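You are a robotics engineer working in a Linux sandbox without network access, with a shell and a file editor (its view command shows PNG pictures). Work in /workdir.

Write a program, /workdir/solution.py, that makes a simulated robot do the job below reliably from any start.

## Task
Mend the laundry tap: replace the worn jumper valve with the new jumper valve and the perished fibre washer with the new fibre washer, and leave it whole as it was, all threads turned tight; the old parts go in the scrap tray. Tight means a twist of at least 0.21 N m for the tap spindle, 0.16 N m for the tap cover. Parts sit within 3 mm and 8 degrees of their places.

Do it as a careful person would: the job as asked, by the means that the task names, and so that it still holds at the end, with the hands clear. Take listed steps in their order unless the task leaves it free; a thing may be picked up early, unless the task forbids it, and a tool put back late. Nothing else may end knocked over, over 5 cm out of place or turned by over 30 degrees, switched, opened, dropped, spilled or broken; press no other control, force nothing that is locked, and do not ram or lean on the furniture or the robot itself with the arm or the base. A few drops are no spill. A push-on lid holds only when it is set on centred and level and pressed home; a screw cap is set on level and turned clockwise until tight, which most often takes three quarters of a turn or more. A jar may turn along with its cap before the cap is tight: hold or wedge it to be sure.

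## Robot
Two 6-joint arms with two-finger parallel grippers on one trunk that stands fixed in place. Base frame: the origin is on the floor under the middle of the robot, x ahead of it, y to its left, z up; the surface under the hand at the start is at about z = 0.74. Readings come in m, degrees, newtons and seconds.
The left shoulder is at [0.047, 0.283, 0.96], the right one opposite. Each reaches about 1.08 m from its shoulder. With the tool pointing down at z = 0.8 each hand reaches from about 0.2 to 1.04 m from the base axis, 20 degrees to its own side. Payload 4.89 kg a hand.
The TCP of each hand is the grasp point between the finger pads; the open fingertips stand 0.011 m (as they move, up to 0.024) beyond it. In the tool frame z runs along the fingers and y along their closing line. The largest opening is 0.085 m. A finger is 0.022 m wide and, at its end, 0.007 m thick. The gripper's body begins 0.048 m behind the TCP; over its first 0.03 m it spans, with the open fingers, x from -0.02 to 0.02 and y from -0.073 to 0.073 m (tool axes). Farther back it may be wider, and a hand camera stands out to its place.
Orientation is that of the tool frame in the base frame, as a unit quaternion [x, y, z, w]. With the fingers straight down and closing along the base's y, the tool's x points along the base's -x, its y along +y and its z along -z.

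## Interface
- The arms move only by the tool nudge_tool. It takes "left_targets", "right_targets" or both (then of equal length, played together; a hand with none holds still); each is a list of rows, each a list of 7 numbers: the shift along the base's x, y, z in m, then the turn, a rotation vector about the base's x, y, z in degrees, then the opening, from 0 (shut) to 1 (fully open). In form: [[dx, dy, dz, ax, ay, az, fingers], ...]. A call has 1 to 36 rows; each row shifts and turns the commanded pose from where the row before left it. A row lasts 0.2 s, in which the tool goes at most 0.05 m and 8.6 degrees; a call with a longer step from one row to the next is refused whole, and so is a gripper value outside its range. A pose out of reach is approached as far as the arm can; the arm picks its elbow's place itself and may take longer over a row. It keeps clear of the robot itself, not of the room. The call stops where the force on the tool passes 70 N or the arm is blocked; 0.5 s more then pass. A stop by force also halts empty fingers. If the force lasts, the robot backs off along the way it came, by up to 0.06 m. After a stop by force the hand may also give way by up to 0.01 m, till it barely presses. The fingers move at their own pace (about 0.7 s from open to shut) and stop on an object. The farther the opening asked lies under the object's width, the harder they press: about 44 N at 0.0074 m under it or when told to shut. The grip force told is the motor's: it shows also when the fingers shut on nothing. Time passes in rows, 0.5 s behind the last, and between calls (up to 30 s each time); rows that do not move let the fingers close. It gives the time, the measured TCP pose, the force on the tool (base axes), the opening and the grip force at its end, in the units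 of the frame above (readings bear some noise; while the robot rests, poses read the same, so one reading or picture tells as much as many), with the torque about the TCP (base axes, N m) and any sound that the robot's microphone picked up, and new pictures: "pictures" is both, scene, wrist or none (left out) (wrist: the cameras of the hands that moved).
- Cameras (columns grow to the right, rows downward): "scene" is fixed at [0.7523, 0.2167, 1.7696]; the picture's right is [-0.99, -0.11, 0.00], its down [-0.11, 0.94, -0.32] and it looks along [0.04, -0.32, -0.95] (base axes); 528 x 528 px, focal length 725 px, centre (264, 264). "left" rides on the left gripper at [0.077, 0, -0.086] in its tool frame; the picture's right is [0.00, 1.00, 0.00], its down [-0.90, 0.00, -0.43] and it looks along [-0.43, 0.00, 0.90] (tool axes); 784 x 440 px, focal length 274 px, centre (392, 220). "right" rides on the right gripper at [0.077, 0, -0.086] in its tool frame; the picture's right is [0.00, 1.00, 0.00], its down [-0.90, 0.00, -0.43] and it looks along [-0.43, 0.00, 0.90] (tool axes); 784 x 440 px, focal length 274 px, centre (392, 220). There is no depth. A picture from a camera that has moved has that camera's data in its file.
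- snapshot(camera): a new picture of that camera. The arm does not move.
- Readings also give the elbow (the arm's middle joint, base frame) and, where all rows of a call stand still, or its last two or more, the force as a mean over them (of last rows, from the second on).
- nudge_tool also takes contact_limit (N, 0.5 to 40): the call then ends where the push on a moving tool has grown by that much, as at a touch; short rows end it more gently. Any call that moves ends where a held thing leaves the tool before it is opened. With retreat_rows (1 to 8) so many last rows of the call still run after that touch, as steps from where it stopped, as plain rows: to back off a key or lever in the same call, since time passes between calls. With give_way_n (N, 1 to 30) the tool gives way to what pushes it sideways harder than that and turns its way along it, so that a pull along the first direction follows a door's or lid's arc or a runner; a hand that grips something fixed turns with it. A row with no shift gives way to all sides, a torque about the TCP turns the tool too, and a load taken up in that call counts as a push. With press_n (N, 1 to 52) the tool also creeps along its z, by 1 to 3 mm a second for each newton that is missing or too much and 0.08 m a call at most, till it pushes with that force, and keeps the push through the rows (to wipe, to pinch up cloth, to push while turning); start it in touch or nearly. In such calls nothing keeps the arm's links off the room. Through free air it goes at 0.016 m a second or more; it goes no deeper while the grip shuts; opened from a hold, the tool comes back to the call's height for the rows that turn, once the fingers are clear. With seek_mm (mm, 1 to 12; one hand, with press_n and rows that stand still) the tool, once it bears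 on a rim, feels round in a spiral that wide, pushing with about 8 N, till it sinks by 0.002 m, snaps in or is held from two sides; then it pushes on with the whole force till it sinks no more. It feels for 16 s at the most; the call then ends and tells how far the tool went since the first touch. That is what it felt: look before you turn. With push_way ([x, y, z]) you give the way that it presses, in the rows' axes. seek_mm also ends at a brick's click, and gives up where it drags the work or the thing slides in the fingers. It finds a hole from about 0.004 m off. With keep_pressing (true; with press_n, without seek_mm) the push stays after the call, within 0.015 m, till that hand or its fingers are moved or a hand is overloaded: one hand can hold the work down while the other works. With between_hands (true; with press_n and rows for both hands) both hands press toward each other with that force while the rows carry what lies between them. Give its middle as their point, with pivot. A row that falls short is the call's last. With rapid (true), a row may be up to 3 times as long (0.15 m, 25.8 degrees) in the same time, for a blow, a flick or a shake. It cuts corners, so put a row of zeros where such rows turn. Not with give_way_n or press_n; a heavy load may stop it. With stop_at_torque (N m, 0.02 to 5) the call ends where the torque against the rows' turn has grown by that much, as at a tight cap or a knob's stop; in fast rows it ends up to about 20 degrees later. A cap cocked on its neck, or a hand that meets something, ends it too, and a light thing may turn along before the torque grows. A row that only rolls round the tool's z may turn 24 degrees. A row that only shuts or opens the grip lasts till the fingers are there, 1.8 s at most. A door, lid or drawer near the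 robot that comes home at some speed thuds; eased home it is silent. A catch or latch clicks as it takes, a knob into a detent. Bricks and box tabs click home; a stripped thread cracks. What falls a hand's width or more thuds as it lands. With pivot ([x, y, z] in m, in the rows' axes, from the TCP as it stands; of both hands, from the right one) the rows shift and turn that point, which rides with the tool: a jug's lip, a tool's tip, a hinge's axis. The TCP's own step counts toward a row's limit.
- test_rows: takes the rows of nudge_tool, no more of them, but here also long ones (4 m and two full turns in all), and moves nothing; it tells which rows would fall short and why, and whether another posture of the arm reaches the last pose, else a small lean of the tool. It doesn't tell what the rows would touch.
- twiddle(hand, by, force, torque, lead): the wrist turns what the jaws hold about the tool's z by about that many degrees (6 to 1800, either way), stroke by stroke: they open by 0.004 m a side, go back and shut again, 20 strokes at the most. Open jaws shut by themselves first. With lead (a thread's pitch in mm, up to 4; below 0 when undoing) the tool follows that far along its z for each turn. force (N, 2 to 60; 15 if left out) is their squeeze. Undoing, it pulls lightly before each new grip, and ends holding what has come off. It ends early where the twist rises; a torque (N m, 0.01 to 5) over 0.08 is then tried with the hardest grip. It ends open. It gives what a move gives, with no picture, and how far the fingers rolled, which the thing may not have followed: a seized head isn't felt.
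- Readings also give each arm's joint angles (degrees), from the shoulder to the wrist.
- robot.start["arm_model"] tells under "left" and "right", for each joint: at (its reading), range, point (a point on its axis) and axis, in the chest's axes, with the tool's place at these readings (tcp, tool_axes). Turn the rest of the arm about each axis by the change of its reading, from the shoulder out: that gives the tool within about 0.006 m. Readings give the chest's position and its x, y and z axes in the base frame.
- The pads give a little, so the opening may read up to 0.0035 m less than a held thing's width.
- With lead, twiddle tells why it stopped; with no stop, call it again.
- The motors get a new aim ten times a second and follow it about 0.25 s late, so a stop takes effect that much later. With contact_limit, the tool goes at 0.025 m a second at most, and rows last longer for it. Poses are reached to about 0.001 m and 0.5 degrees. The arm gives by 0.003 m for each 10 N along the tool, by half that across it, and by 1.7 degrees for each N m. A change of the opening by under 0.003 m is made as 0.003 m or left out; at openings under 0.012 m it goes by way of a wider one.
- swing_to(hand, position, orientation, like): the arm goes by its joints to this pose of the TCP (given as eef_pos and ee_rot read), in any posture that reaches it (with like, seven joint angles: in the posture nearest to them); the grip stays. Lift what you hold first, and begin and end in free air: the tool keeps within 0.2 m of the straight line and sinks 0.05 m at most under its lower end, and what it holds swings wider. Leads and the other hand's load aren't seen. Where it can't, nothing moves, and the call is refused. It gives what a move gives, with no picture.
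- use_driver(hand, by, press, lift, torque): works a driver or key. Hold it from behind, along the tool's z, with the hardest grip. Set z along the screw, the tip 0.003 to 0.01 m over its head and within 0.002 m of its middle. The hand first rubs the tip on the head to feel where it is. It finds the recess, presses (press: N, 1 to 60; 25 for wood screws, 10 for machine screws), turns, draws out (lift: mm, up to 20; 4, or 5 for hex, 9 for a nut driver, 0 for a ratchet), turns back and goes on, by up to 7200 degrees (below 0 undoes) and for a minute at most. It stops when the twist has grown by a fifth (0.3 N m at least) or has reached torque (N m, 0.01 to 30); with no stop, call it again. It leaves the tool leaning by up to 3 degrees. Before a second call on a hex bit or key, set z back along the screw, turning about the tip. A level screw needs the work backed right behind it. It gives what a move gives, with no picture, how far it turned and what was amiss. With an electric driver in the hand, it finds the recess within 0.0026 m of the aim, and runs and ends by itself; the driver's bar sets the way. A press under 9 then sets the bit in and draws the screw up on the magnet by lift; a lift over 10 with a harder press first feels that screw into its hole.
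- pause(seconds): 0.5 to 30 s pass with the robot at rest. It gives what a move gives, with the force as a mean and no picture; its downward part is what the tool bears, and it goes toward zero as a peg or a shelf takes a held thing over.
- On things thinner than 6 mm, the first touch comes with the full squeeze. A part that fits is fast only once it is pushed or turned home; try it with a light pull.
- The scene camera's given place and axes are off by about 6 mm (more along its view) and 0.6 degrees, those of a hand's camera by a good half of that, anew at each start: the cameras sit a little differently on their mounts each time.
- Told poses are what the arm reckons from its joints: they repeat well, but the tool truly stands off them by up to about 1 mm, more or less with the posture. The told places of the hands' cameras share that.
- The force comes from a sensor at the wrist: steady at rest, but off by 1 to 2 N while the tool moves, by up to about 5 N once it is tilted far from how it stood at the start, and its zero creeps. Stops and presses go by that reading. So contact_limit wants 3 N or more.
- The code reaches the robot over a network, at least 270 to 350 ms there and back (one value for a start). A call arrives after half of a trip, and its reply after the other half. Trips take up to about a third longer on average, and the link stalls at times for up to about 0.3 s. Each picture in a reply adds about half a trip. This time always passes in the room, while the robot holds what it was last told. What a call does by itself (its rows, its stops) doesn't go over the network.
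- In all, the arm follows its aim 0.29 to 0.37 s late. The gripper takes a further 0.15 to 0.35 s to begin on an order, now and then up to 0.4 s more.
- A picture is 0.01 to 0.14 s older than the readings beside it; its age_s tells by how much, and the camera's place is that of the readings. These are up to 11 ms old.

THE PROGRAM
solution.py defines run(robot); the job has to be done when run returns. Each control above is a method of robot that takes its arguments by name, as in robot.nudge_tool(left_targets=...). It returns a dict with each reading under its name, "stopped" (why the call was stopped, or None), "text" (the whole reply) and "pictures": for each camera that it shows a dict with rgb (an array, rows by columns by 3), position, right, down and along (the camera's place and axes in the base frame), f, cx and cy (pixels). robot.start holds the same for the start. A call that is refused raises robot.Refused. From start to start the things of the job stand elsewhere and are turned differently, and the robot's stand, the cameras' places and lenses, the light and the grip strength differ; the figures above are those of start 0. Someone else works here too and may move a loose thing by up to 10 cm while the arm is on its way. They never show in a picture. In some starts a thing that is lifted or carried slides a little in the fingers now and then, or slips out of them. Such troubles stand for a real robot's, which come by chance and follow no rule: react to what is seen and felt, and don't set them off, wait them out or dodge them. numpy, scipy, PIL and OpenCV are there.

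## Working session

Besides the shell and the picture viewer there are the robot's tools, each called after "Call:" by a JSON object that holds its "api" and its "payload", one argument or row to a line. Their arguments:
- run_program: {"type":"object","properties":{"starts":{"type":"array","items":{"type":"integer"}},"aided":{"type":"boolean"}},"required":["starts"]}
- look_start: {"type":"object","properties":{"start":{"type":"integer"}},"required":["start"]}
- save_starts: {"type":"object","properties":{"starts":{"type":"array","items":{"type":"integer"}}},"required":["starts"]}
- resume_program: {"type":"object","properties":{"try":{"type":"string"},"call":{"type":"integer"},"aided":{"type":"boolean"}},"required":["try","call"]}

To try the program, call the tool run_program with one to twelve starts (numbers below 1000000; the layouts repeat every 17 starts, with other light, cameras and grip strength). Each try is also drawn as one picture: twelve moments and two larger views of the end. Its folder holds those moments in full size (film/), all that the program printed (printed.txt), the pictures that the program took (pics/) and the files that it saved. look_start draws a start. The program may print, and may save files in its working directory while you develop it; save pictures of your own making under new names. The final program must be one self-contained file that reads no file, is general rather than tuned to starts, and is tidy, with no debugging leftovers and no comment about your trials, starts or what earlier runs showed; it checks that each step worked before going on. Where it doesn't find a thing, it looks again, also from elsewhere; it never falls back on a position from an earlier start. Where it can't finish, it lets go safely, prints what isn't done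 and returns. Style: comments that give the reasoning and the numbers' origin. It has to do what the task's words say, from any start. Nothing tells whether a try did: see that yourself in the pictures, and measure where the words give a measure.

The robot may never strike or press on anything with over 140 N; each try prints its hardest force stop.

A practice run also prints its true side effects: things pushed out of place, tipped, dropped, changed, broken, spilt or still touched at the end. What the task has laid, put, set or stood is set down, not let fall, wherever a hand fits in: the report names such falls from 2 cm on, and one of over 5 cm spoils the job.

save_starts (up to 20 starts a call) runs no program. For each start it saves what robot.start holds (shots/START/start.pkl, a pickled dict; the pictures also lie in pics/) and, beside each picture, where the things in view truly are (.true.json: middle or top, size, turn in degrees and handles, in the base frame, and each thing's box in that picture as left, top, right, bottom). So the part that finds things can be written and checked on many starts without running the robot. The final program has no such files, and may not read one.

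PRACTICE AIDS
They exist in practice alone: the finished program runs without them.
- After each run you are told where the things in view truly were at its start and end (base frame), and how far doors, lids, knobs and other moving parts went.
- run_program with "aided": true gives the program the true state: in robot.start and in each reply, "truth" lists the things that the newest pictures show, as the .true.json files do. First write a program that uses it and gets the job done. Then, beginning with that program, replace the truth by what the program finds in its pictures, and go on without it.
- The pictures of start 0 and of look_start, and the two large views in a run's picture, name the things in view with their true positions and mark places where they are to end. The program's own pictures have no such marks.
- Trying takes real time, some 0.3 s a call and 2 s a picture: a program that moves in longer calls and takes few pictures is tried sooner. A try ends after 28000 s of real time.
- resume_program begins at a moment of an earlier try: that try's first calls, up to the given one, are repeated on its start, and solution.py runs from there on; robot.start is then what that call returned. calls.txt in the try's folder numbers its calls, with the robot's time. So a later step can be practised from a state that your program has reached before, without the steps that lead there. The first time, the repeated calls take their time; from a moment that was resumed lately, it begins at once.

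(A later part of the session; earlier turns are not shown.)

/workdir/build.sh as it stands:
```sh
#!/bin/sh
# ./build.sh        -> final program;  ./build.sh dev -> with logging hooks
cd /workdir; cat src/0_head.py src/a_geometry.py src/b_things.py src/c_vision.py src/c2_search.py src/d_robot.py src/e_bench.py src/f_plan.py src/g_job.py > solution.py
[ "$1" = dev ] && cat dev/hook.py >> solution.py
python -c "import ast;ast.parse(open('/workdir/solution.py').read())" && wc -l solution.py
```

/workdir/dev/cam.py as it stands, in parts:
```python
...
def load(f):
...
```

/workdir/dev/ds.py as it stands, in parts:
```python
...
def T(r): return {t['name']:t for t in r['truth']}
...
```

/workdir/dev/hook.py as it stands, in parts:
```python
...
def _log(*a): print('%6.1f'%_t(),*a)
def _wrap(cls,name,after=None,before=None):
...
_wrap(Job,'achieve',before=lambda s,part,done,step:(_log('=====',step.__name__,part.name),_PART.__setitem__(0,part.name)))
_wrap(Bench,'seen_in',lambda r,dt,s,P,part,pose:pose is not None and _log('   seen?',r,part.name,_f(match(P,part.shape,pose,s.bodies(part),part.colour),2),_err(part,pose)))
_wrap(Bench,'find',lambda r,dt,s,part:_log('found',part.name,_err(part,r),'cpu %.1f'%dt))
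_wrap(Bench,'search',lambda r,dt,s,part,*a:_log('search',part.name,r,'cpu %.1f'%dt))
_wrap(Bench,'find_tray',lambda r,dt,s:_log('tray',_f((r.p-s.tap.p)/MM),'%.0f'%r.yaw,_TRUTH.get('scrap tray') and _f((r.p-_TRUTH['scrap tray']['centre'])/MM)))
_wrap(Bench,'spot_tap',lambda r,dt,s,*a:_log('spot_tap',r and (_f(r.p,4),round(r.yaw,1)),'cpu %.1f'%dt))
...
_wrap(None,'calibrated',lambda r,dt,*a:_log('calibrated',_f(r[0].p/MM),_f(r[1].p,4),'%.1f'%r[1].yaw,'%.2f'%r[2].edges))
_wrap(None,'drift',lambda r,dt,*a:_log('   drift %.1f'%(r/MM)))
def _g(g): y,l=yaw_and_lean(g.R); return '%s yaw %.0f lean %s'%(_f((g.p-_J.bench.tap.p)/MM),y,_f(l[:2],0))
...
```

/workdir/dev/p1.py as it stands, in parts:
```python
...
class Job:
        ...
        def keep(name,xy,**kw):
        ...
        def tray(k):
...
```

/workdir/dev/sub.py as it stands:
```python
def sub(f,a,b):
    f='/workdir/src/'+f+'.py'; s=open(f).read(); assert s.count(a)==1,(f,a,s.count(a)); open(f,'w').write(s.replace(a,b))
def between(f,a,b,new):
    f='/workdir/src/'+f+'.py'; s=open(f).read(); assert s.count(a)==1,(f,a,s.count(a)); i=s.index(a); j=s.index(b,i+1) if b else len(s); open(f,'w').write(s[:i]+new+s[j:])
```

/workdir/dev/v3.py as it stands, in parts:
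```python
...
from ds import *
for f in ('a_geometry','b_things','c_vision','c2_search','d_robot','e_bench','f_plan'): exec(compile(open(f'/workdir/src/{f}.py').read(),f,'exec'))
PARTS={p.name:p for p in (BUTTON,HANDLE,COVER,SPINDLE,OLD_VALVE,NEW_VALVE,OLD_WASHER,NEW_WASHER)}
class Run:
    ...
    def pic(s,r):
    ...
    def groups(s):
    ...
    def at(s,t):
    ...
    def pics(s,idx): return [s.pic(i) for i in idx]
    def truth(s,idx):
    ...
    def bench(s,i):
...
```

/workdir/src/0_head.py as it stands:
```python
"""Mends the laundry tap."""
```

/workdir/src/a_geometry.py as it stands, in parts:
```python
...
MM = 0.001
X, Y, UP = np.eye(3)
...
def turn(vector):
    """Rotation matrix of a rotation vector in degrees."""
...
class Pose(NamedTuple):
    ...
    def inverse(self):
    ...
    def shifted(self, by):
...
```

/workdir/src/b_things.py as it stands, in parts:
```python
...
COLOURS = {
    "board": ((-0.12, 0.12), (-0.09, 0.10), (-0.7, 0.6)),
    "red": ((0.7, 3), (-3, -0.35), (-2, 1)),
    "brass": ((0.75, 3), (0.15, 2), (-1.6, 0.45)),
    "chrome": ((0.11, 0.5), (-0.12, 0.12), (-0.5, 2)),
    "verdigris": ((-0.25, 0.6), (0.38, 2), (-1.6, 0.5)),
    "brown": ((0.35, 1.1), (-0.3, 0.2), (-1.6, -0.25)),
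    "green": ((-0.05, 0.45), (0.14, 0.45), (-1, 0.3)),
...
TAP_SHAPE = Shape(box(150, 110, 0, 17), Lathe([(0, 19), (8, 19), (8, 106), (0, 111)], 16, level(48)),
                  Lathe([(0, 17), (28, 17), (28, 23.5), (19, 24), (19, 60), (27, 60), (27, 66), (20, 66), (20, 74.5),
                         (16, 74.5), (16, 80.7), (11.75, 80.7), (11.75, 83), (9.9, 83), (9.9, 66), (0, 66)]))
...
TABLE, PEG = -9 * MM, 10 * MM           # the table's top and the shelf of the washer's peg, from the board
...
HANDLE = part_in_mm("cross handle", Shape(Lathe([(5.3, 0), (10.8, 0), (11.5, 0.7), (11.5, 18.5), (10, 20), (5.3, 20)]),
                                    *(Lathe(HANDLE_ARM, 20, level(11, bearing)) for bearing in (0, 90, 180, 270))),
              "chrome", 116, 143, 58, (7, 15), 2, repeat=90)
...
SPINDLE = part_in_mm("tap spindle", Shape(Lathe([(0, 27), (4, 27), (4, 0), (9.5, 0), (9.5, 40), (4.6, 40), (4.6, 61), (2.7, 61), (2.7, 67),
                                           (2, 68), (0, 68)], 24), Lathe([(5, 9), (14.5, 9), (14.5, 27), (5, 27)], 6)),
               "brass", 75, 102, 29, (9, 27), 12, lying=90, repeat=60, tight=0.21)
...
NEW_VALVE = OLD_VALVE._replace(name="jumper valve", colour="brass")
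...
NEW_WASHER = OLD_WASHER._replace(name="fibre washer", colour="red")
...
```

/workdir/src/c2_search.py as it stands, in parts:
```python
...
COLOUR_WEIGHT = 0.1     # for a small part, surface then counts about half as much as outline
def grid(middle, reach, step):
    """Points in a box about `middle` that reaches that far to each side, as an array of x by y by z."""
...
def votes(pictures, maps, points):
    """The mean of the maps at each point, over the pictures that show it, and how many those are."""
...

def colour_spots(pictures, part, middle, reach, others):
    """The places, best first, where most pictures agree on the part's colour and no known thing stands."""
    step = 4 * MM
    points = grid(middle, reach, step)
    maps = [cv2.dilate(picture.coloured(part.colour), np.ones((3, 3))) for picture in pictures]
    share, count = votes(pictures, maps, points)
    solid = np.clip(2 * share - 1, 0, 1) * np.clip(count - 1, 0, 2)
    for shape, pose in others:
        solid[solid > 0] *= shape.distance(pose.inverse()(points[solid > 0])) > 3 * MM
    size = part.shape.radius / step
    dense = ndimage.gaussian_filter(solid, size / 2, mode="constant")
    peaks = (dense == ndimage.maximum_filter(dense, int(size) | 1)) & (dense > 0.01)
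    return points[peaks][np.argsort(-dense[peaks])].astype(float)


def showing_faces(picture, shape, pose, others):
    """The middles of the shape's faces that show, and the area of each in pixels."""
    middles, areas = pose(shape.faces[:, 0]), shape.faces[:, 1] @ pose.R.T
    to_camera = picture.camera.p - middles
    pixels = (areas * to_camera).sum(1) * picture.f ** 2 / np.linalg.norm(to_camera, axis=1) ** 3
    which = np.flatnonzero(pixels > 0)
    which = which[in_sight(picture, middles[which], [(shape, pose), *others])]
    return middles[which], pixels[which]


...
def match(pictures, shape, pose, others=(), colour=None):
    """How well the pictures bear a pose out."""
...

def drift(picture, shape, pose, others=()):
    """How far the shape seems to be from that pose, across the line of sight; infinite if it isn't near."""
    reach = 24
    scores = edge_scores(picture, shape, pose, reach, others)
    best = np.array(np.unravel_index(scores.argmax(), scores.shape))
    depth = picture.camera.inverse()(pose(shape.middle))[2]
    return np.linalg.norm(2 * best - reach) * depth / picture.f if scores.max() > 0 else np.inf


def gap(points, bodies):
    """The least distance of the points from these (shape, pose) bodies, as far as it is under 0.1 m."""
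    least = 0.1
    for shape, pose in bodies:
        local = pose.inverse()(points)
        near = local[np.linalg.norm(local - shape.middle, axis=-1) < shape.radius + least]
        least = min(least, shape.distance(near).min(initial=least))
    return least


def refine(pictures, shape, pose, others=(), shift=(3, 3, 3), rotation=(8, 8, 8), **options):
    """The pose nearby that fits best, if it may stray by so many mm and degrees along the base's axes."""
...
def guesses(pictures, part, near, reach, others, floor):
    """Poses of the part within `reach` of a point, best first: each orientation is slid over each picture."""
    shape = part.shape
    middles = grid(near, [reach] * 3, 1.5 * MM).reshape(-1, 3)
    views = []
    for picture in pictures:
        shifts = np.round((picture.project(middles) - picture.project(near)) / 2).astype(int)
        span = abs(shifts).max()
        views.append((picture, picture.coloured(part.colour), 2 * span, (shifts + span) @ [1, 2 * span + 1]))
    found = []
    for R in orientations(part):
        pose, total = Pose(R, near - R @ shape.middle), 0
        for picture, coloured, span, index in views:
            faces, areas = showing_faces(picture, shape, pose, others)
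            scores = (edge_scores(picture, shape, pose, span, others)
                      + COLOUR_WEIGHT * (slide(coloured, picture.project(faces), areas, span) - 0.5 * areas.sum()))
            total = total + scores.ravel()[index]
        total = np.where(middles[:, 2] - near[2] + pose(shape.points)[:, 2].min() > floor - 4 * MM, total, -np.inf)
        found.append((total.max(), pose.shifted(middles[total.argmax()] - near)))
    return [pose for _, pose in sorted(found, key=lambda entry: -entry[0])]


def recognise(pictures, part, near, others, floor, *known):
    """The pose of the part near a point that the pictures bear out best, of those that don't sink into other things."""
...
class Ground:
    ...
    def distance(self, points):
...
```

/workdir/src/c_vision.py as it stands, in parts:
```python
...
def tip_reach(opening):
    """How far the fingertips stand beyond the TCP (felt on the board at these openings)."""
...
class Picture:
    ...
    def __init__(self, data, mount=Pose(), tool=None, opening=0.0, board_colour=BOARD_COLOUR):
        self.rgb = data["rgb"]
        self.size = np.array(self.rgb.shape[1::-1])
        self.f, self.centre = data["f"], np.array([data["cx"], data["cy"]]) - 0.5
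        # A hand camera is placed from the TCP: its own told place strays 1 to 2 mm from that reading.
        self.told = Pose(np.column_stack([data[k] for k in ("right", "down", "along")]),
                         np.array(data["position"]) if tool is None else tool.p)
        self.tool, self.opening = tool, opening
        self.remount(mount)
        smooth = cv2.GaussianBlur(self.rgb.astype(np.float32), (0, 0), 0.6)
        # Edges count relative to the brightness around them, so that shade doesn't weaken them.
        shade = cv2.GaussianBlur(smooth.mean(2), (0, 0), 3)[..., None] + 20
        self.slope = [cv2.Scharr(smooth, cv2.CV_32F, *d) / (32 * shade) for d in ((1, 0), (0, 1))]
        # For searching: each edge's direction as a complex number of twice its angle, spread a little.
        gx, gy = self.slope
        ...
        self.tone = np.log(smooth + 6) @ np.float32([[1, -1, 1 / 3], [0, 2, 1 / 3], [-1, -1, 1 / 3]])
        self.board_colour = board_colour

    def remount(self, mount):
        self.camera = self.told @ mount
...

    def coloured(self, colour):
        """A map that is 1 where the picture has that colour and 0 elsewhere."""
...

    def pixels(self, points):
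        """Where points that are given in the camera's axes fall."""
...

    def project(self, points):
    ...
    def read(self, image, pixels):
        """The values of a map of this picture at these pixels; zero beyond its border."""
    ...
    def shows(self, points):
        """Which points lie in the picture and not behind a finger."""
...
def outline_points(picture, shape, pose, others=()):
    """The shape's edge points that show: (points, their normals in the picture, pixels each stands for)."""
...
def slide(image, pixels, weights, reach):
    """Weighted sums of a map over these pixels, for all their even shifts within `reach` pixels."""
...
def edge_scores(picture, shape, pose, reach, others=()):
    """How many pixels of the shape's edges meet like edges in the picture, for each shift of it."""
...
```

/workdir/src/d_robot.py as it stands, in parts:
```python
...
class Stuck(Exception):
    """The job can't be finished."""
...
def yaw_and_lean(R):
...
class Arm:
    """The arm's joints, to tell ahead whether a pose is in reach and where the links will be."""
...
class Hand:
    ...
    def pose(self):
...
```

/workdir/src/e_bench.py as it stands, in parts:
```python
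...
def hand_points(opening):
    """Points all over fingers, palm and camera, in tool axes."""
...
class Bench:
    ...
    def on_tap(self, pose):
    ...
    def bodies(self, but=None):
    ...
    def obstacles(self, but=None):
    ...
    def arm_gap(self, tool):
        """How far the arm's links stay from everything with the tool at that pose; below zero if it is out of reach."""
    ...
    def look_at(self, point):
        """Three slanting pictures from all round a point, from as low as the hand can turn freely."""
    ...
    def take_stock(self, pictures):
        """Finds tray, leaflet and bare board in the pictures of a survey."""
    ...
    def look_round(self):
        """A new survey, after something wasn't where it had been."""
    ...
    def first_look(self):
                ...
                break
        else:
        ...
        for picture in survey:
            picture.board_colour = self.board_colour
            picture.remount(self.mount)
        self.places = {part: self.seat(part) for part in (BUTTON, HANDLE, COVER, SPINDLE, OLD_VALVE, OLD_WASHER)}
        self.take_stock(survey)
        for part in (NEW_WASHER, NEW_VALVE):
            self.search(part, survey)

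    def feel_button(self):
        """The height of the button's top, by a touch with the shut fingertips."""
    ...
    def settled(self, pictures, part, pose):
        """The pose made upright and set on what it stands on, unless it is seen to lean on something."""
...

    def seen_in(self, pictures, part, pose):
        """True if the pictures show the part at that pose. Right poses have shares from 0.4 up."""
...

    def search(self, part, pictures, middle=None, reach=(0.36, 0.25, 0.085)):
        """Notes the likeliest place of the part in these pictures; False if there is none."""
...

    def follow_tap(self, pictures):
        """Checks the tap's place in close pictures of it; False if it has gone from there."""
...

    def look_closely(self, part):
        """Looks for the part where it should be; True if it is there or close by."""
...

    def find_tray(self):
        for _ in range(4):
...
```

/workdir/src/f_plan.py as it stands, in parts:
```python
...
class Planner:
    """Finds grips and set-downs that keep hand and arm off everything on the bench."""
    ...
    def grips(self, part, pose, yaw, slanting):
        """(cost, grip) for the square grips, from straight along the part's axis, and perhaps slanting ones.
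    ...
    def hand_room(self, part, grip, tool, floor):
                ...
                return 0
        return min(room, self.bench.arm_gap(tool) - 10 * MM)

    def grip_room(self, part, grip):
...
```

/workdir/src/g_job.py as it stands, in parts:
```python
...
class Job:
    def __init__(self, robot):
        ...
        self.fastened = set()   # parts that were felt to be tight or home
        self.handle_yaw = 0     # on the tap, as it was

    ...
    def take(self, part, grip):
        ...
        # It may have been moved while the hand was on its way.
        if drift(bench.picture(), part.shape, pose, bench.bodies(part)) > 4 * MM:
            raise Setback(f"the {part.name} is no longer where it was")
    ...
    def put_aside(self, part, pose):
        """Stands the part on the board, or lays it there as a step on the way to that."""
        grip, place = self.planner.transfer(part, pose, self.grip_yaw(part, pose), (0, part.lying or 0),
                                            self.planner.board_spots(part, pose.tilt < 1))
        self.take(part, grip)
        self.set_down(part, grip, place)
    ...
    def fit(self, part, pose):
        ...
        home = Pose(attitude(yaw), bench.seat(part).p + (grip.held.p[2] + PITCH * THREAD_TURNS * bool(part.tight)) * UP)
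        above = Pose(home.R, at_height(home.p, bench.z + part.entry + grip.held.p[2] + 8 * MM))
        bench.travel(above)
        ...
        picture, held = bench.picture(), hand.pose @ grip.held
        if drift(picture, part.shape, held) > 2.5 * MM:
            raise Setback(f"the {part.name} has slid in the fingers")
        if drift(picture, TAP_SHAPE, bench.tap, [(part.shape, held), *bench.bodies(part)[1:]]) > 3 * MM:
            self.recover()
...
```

View /tmp/m.png

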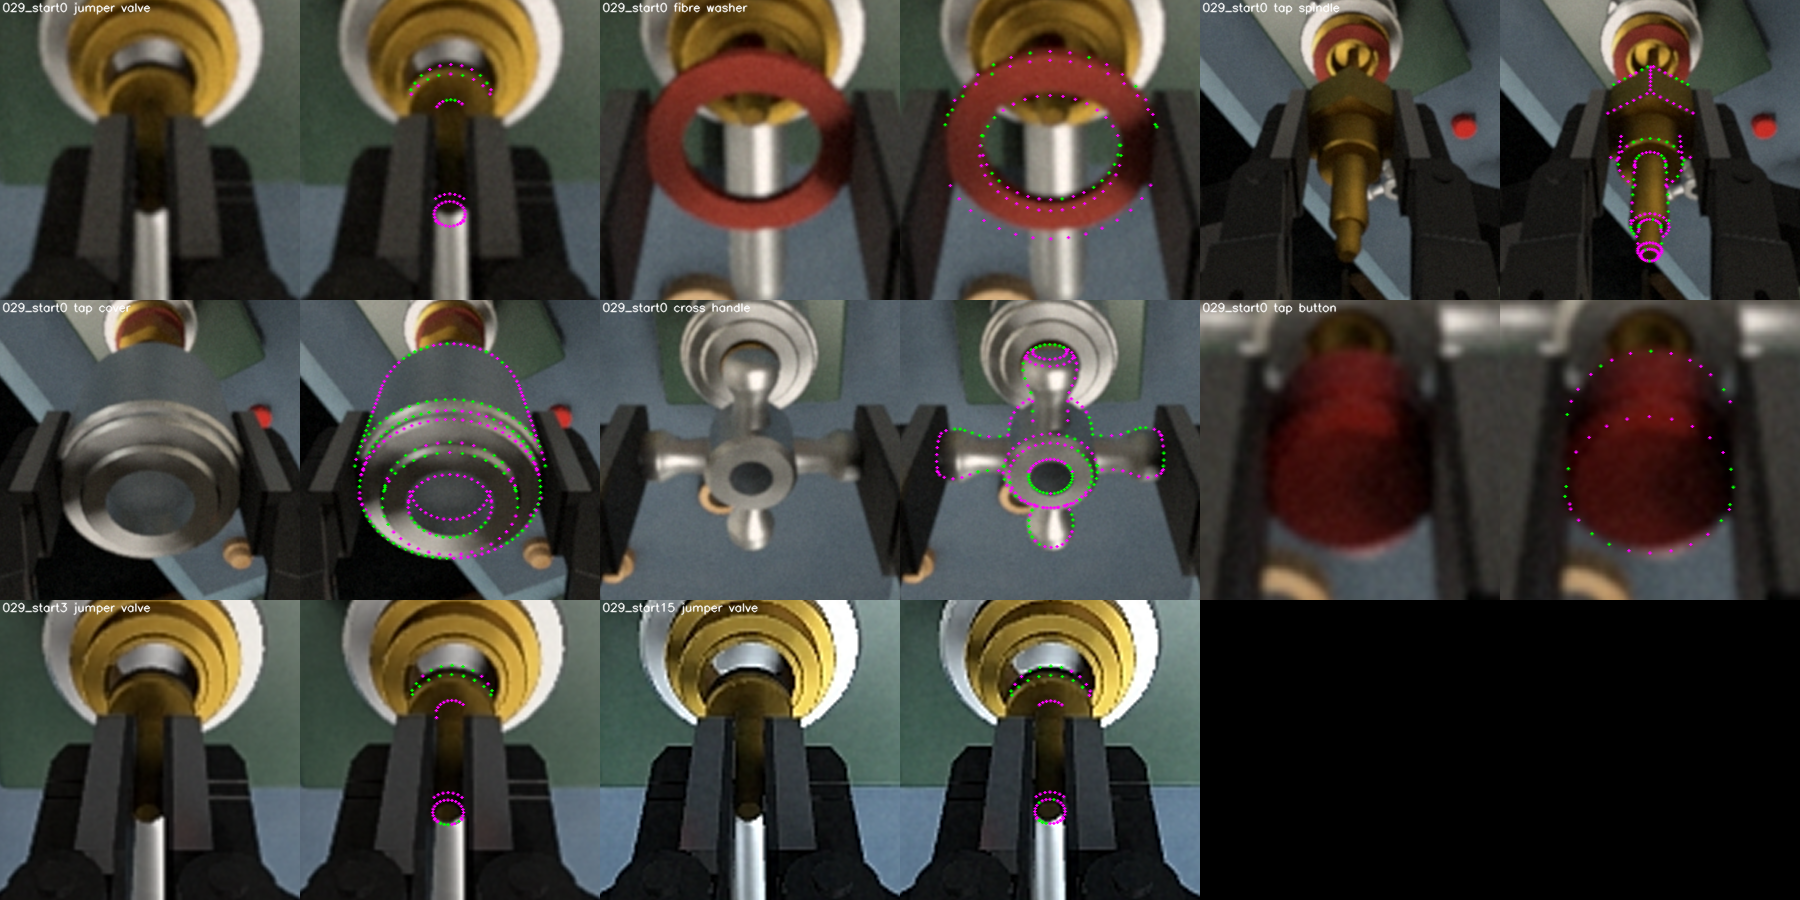

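```bash
cd /workdir; cat > /tmp/a.py <<'E'
exec(open('/workdir/dev/v3.py').read())
def ratio(p,shape,pose,colour,tol,others=()):
    reach=24
    sc=edge_scores(p,shape,pose,reach,others)
    L=outline_points(p,shape,pose,others)[2].sum()
    f,a=showing_faces(p,shape,pose,others)
    c=COLOUR_WEIGHT*(slide(p.coloured(colour),p.project(f),a,reach)-0.5*a.sum())
    d=p.camera.inverse()(pose(shape.middle))[2]; s=np.arange(-reach,reach+1,2); near=np.hypot(s[:,None],s)*d/p.f<=tol
    return L,a.sum(),sc[near].max()/L,sc.max()/L,(sc+c)[near].max()/L,(sc+c).max()/L
for d in ('029_start0','029_start3','029_start15'):
    r=Run(d); n=0
    for i,q in enumerate(r.R):
        if q['tag']=='fit':
            part=PARTS[q['part']]; p=r.pic(i)
            if part is NEW_VALVE and n>1: continue
            n+=part is NEW_VALVE
            held=Pose(turn(yaw_and_lean(p.tool.R)[0]*UP+30*UP*(part is SPINDLE)),p.tool.p-(part.tips+tip_reach(part.width))*UP)
            print(d,part.name,np.array(ratio(p,part.shape,held,part.colour,2*MM)),[np.array(ratio(p,part.shape,held.shifted(s*MM),part.colour,2*MM))[2:] for s in (4*X,4*UP)])
print()
S={}
for d in ('028_start9','029_start0','029_start3','029_start15','029_start9'):
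    r=Run(d)
    for tag,pn,t,idx in r.groups():
        if tag!='look_closely' or idx[-1]+1>=len(r.R): continue
        part=PARTS[pn]; b=r.bench(idx[-1]+1); tr=r.truth(idx).get(pn); pose=b.places.get(part)
        if tr is None or pose is None or np.linalg.norm(pose(part.shape.middle)-tr['centre'])>0.004: continue
        T_=[];W=[]
        for p in r.pics(idx):
            f,a=showing_faces(p,part.shape,pose,b.bodies(part))
            if len(f): T_.append(p.read(p.tone,p.project(f))-p.board_colour); W.append(a)
        T_=np.concatenate(T_);W=np.concatenate(W); T_=np.repeat(T_,np.round(W/W.mean()*2).astype(int),0)
        if part.colour in('brown',): print(d,t,b.on_tap(pose),np.percentile(T_,[10,50,90],axis=0).T.ravel())
E
python /tmp/a.py
```

```text
029_start0 jumper valve [147.46 827.52   0.14   0.14   0.27   0.29] [array([0.08, 0.13, 0.15, 0.3 ]), array([0.2 , 0.2 , 0.32, 0.32])]
029_start0 fibre washer [ 582.45 3171.8     0.32    0.32    0.55    0.55] [array([-0.07,  0.35,  0.12,  0.57]), array([0.03, 0.21, 0.26, 0.45])]
029_start0 tap spindle [ 710.66 5830.29    0.14    0.14    0.43    0.43] [array([-0.13,  0.14,  0.13,  0.39]), array([0.02, 0.02, 0.24, 0.24])]
029_start0 tap cover [ 1684.24 16716.5      0.21     0.21     0.3      0.3 ] [array([0.04, 0.16, 0.13, 0.29]), array([0.06, 0.11, 0.15, 0.19])]
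029_start0 cross handle [ 961.4  6589.64    0.14    0.14    0.34    0.34] [array([-0.  ,  0.13,  0.19,  0.34]), array([0.05, 0.09, 0.24, 0.28])]
029_start0 tap button [ 168.83 1419.6     0.14    0.14    0.49    0.49] [array([-0.07,  0.17,  0.25,  0.51]), array([0.03, 0.12, 0.4 , 0.46])]
029_start3 jumper valve [145.76 758.03   0.09   0.16   0.26   0.37] [array([0.03, 0.11, 0.17, 0.19]), array([0.12, 0.16, 0.22, 0.26])]
029_start3 jumper valve [149.51 788.06   0.12   0.16   0.28   0.34] [array([0.09, 0.09, 0.17, 0.2 ]), array([0.16, 0.16, 0.3 , 0.3 ])]
029_start15 jumper valve [136.13 716.37   0.09   0.17   0.21   0.29] [array([-0.05,  0.11, -0.14,  0.21]), array([0.11, 0.18, 0.15, 0.28])]
029_start15 jumper valve [137.51 715.55   0.11   0.16   0.23   0.3 ] [array([-0.06,  0.09, -0.06,  0.2 ]), array([0.13, 0.15, 0.22, 0.24])]

028_start9 565.0 True [ 0.59  0.61  1.02 -0.06 -0.05  0.25 -0.95 -0.38 -0.05]
028_start9 623.9 True [ 0.59  0.61  1.02 -0.06 -0.05  0.25 -0.91 -0.38 -0.1 ]
028_start9 682.4 True [ 0.59  0.61  0.93 -0.06 -0.05  0.19 -0.96 -0.34 -0.1 ]
028_start9 740.8 True [ 0.59  0.61  1.05 -0.06 -0.05  0.24 -0.97 -0.4  -0.07]
028_start9 799.4 True [ 0.59  0.61  1.06 -0.06 -0.05  0.22 -0.96 -0.44 -0.08]
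028_start9 858.0 True [ 0.59  0.61  1.01 -0.06 -0.05  0.22 -0.98 -0.31 -0.18]
028_start9 916.5 True [ 0.59  0.61  0.95 -0.06 -0.05  0.16 -1.03 -0.4  -0.18]
028_start9 975.0 True [ 0.59  0.61  1.01 -0.06 -0.05  0.22 -1.06 -0.34 -0.18]
029_start0 426.8 True [ 0.58  0.61  1.02 -0.08 -0.04  0.3  -0.92 -0.27 -0.09]
029_start0 467.9 False [ 0.62  0.66  0.91 -0.05 -0.01  0.29 -0.36 -0.24 -0.16]
029_start0 1123.3 False [ 0.62  0.66  0.89 -0.06 -0.01  0.24 -0.34 -0.19 -0.07]
029_start3 486.8 True [ 0.58  0.61  1.02 -0.07 -0.05  0.28 -0.96 -0.39 -0.11]
029_start3 530.2 False [ 0.61  0.64  0.99 -0.06 -0.04  0.31 -0.65 -0.49 -0.33]
029_start15 501.8 True [ 0.57  0.6   0.89 -0.08 -0.05  0.17 -1.5  -0.42 -0.28]
029_start15 549.5 False [ 0.59  0.62  0.87 -0.07 -0.05  0.17 -0.62 -0.45 -0.39]
029_start9 465.0 True [ 0.59  0.61  0.88 -0.06 -0.05  0.14 -1.   -0.44 -0.04]
029_start9 511.7 False [ 0.62  0.67  0.9  -0.07 -0.04  0.23 -0.57 -0.44 -0.3 ]
```

```bash
cd /workdir; python - <<'E'
exec(open('/workdir/dev/sub.py').read())
sub('b_things','"brown": ((0.35, 1.1), (-0.3, 0.2), (-1.6, -0.25)),','"brown": ((0.42, 0.95), (-0.2, 0.14), (-1.6, 0.25)),')
sub('c_vision','''        self.board_colour = board_colour

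    def remount(self, mount):''','''        self.recolour(board_colour)

    def recolour(self, board_colour):
        self.board_colour, self.colour_maps = board_colour, {}

    def remount(self, mount):''')
between('c_vision','    def coloured(','    def pixels(','''    def without(self, bodies):
        """The same picture, with what these (shape, pose) bodies cover counted as unseen."""
        twin = copy.copy(self)
        twin.free = self.free.copy()
        for shape, pose in bodies:
            hull = cv2.convexHull(self.project(pose(shape.points)).astype(np.int32))
            cv2.polylines(cv2.fillConvexPoly(twin.free, hull, 0), [hull], True, 0, 7)
        return twin

    def coloured(self, colour):
        """A map that is 1 where the picture has that colour and 0 elsewhere."""
        if colour not in self.colour_maps:
            low, high = np.array(COLOURS[colour]).T + self.board_colour
            self.colour_maps[colour] = cv2.inRange(self.tone, low, high).astype(np.float32) / 255
        return self.colour_maps[colour]

''')
sub('e_bench',"            picture.board_colour = self.board_colour\n","            picture.recolour(self.board_colour)\n")
between('c2_search','def colour_spots(','def showing_faces(','''def colour_spots(pictures, part, points, allowed):
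    """Of a grid's allowed points those, best first, round which most pictures agree on the part's colour."""
    maps = [cv2.dilate(picture.coloured(part.colour), np.ones((3, 3))) for picture in pictures]
    share, count = votes(pictures, maps, points[allowed])
    solid = np.zeros(allowed.shape)
    solid[allowed] = np.clip(2 * share - 1, 0, 1) * np.clip(count - 1, 0, 2)
    size = part.shape.radius / np.linalg.norm(points[0, 0, 1] - points[0, 0, 0])
    dense = ndimage.gaussian_filter(solid, size / 2, mode="constant")
    peaks = (dense == ndimage.maximum_filter(dense, int(size) | 1)) & (dense > 0.01)
    return list(points[peaks][np.argsort(-dense[peaks])].astype(float))


''')
between('c2_search','def drift(','def gap(','''def shift_scores(picture, shape, pose, reach, others, colour):
    """The score of a match, for each even shift of the shape within `reach` pixels."""
    scores = edge_scores(picture, shape, pose, reach, others)
    if colour:
        middles, areas = showing_faces(picture, shape, pose, others)
        coloured = slide(picture.coloured(colour), picture.project(middles), areas, reach)
        scores = scores + COLOUR_WEIGHT * (coloured - 0.5 * areas.sum())
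    return scores


def is_still_at(picture, shape, pose, tolerance, others=(), colour=None):
    """False if the shape doesn't show within the tolerance of that pose, or shows far better beside it."""
    scores = shift_scores(picture, shape, pose, 24, others, colour)
    shifts = np.arange(-24, 25, 2) * picture.camera.inverse()(pose(shape.middle))[2] / picture.f
    return scores[np.hypot(shifts[:, None], shifts) <= tolerance].max() > max(0.62 * scores.max(), 0)


''')
sub('c2_search',"views.append((picture, picture.coloured(part.colour), 2 * span,","views.append((picture, 2 * span,")
between('c2_search',"        pose, total = Pose(R, near - R @ shape.middle), 0","        total = np.where(",'''        pose = Pose(R, near - R @ shape.middle)
        total = sum(shift_scores(picture, shape, pose, span, others, part.colour).ravel()[index]
                    for picture, span, index in views)
''')
between('e_bench','    def seen_in(','    def follow_tap(','''    def seen_in(self, pictures, part, pose, least=0.33):
        """True if the pictures show the part at that pose, and it has something to rest on there.

        Of a right pose's outline 0.35 to 0.9 lies on edges, of a wrong one's under 0.3.
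        """
        points = pose(part.shape.points)
        rests = points[:, 2].min() < self.z + PEG + 5 * MM or gap(points, self.obstacles(part)) < 5 * MM
        fit = match(pictures, part.shape, pose, self.bodies(part), part.colour)
        return rests and fit.outline > 60 and fit.edges > least and fit.colour > 0.3

    def candidates(self, part, pictures):
        """The poses, likeliest first, at which a survey's pictures may show the part."""
        others = self.bodies(part)
        points = grid(self.tap.p + [-0.12, -0.03, 0.075], (0.36, 0.25, 0.085), 4 * MM)
        from_tap = TAP_SHAPE.distance(self.tap.inverse()(points))
        in_the_open = (points[..., 2] < self.z + 45 * MM) & (self.ground.distance(points) > 0)
        on_the_tap = (from_tap < 70 * MM) & (np.linalg.norm((points - self.tap.p)[..., :2], axis=-1) < 0.08)
        on_the_tap[on_the_tap] = np.min([s.distance(p.inverse()(points[on_the_tap])) for s, p in others], 0) > 3 * MM
        # Tray, leaflet and tap have the parts' colours too, so each is searched by itself.
        groups = [colour_spots([p.without(others) for p in pictures], part, points, in_the_open)[:4],
                  colour_spots(pictures, part, points, on_the_tap)[:3],
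                  self.tray(grid(14 * MM * UP, (0.02, 0.04, 0), 0.02).reshape(-1, 3)[[0, 2, 4, 6, 8, 10, 12, 14]]) if self.tray else []]
        for spots in groups:
            found = []
            for spot in spots:
                # The three pictures that have the spot nearest do.
                views = sorted((p for p in pictures if p.shows(spot)), key=lambda p: np.linalg.norm(p.camera.p - spot))[:3]
                pose = recognise(views, part, spot, others, self.z + TABLE) if len(views) > 1 else None
                if pose and self.seen_in(views, part, pose, 0.28):
                    found.append((match(views, part.shape, pose, others).edges, pose))
            yield from (pose for _, pose in sorted(found, key=lambda entry: -entry[0])[:2])

''')
sub('e_bench','''        for part in (NEW_WASHER, NEW_VALVE):
            self.search(part, survey)
''','''        for part in (NEW_WASHER, NEW_VALVE):
            self.places.update((part, pose) for pose in itertools.islice(self.candidates(part, survey), 1))
            self.unsure.add(part)
''')
between('e_bench','    def look_closely(','    def find_tray(','''    def look_closely(self, part, expected):
        """Looks for the part where it should be; notes its pose and gives True if it is there or close by."""
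        near = expected(part.shape.middle)
        self.places[part] = expected
        pictures = self.look_at(near)
        if self.on_tap(expected) and not self.follow_tap(pictures):
            return False
        others = self.bodies(part)
        pose = refine(pictures, part.shape, self.places[part], others)
        if not self.seen_in(pictures, part, pose):
            self.unsure.add(part)
        if part in self.unsure:
            pose = recognise(pictures, part, near, others, self.z + TABLE, pose)
            if not self.seen_in(pictures, part, pose):
                return False
        self.places[part] = self.settled(pictures, part, pose)
        self.unsure.discard(part)
        return True

    def find(self, part):
        """The part's pose from a close look: where it should be, or else wherever a survey shows it."""
        if part in self.places and self.look_closely(part, self.places[part]):
            return self.places[part]
        for _ in range(3):
            tap = self.tap
            pictures = self.look_round()
            last = self.places.pop(part, None)
            went_along = [last] if last and self.on_tap(last) and tap is not self.tap else []
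            for pose in itertools.chain(went_along, self.candidates(part, pictures)):
                self.unsure.add(part)
                if self.look_closely(part, pose):
                    return self.places[part]
        raise Stuck(f"the {part.name} wasn't found")

''')
sub('g_job',"if drift(bench.picture(), part.shape, pose, bench.bodies(part)) > 4 * MM:","if not is_still_at(bench.picture(), part.shape, pose, 4 * MM, bench.bodies(part), part.colour):")
sub('g_job',"""        if drift(picture, part.shape, held) > 2.5 * MM:
""","""        # Of the valve too little shows between the pads; a slide of it is felt instead.
        if part is not NEW_VALVE and not is_still_at(picture, part.shape, held, 2 * MM, colour=part.colour):
""")
sub('g_job',"if drift(picture, TAP_SHAPE, bench.tap, [(part.shape, held), *bench.bodies(part)[1:]]) > 3 * MM:","if not is_still_at(picture, TAP_SHAPE, bench.tap, 4 * MM, [(part.shape, held), *bench.bodies(part)[1:]]):")
sub('g_job',"grip.held.p[2] + 8 * MM))","grip.held.p[2] + 12 * MM))")
sub('g_job','''        """Stands the part on the board, or lays it there as a step on the way to that."""
''','''        """Stands the part on the board, or lays it there as a step on the way to that."""
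        if part is HANDLE and self.handle_yaw is None:
            self.handle_yaw = pose.yaw - self.bench.tap.yaw
''')
sub('g_job',"self.handle_yaw = 0     # on the tap, as it was","self.handle_yaw = None  # on the tap, as it was")
s=open('dev/hook.py').read()
s=s.replace("lambda r,dt,s,P,part,pose:pose is not None and","lambda r,dt,s,P,part,pose,*a:pose is not None and")
s=s.replace("_wrap(Bench,'search',lambda r,dt,s,part,*a:_log('search',part.name,r,'cpu %.1f'%dt))\n","")
s=s.replace("_wrap(None,'drift',lambda r,dt,*a:_log('   drift %.1f'%(r/MM)))","""def _st(r,dt,picture,shape,pose,tolerance,others=(),colour=None):
    sc=shift_scores(picture, shape, pose, 24, others, colour); sh=np.arange(-24, 25, 2) * picture.camera.inverse()(pose(shape.middle))[2] / picture.f
    _log('   still',r,colour,'tol %.0f near %.0f best %.0f'%(tolerance/MM,sc[np.hypot(sh[:, None], sh) <= tolerance].max(),sc.max()))
_wrap(None,'is_still_at',_st)""")
open('dev/hook.py','w').write(s)
E
cat >> dev/v3.py <<'E'
import json
def full_bench(r,i):
    "bench as at record i, with ground/leaflet from the first survey and the arm"
    b=r.bench(i); G=r.groups(); sv=r.pics(G[1][3]); keep=b.places; tray=b.tray
    b.places={p:q for p,q in keep.items() if b.on_tap(q)}; b.take_stock(sv); b.places=keep; b.tray=tray or b.tray
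    st=int(r.d.split('start')[-1]); f=[x for x in glob.glob('/workdir/shots/*/start.pkl') if int(x.split('/')[-2])%17==st%17]
    b.arm=Arm(pickle.load(open(f[0],'rb')),'right'); return b,sv
E
cat > /tmp/a.py <<'E'
exec(open('/workdir/dev/v3.py').read())
r=Run('029_start0'); idx=r.at(490.9); b,sv=full_bench(r,idx[-1]+1); pl=Planner(b); pose=b.places[NEW_VALVE]
for c,g in sorted(pl.grips(NEW_VALVE,pose,0,False),key=lambda e:e[0])[:6]:
    own=gap(hand_points(g.width+2*MM),[(NEW_VALVE.shape,g.held)])
    print(round(c,1),round(yaw_and_lean(g.tool.R)[0]),own,pl.grip_room(NEW_VALVE,g),b.arm_gap(g.tool),[round(gap(g.tool(hand_points(g.opening)),[o])/MM) for o in b.obstacles(NEW_VALVE)])
r=Run('029_start9'); G=r.groups(); b,sv=full_bench(r,G[3][3][0]); b.places.pop(NEW_VALVE)
t=time.time()
for p in b.candidates(NEW_VALVE,sv): print((p.p-b.tap.p)/MM,p.tilt,time.time()-t)
print(time.time()-t)
E
python /tmp/a.py
```

```text
0.0 0 0.0022500000000000003 -0.0024278678103668485 0.007572132189633152 [53, 27, 43, 69, 100, 74, 96, 92, 68, 100, 56]
0.3 15 0.0022500000000000003 -0.00244214364408985 0.00755785635591015 [52, 24, 43, 68, 100, 72, 100, 90, 66, 100, 52]
0.3 -15 0.0022500000000000003 -0.002415034974526503 0.007584965025473497 [52, 31, 43, 68, 100, 79, 92, 90, 63, 100, 51]
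0.5 30 0.0022500000000000003 -0.002456889585028729 0.007543110414971271 [53, 21, 42, 68, 100, 75, 100, 91, 62, 100, 51]
0.5 -30 0.0022500000000000003 -0.002404519571187624 0.007595480428812376 [53, 27, 42, 69, 100, 80, 97, 90, 60, 100, 52]
0.8 45 0.0022500000000000003 -0.002471100591602651 0.007528899408397349 [55, 19, 36, 70, 100, 76, 100, 97, 59, 100, 54]
[-133.49 -184.02   -0.81] 104.15905973591369 4.021934986114502
[-472.54   82.12   17.86] 148.08146975758413 4.022184133529663
[-217.55  -28.47   16.44] 87.33364689561998 11.509993314743042
[-218.99 -130.62    4.08] 86.86833565704646 11.510180234909058
11.510241985321045
```

```bash
cd /workdir; python - <<'E'
exec(open('/workdir/dev/sub.py').read())
sub('f_plan',"self.bench.arm_gap(tool) - 10 * MM)","self.bench.arm_gap(tool))")
E
./build.sh dev
```

```text
1658 solution.py
```

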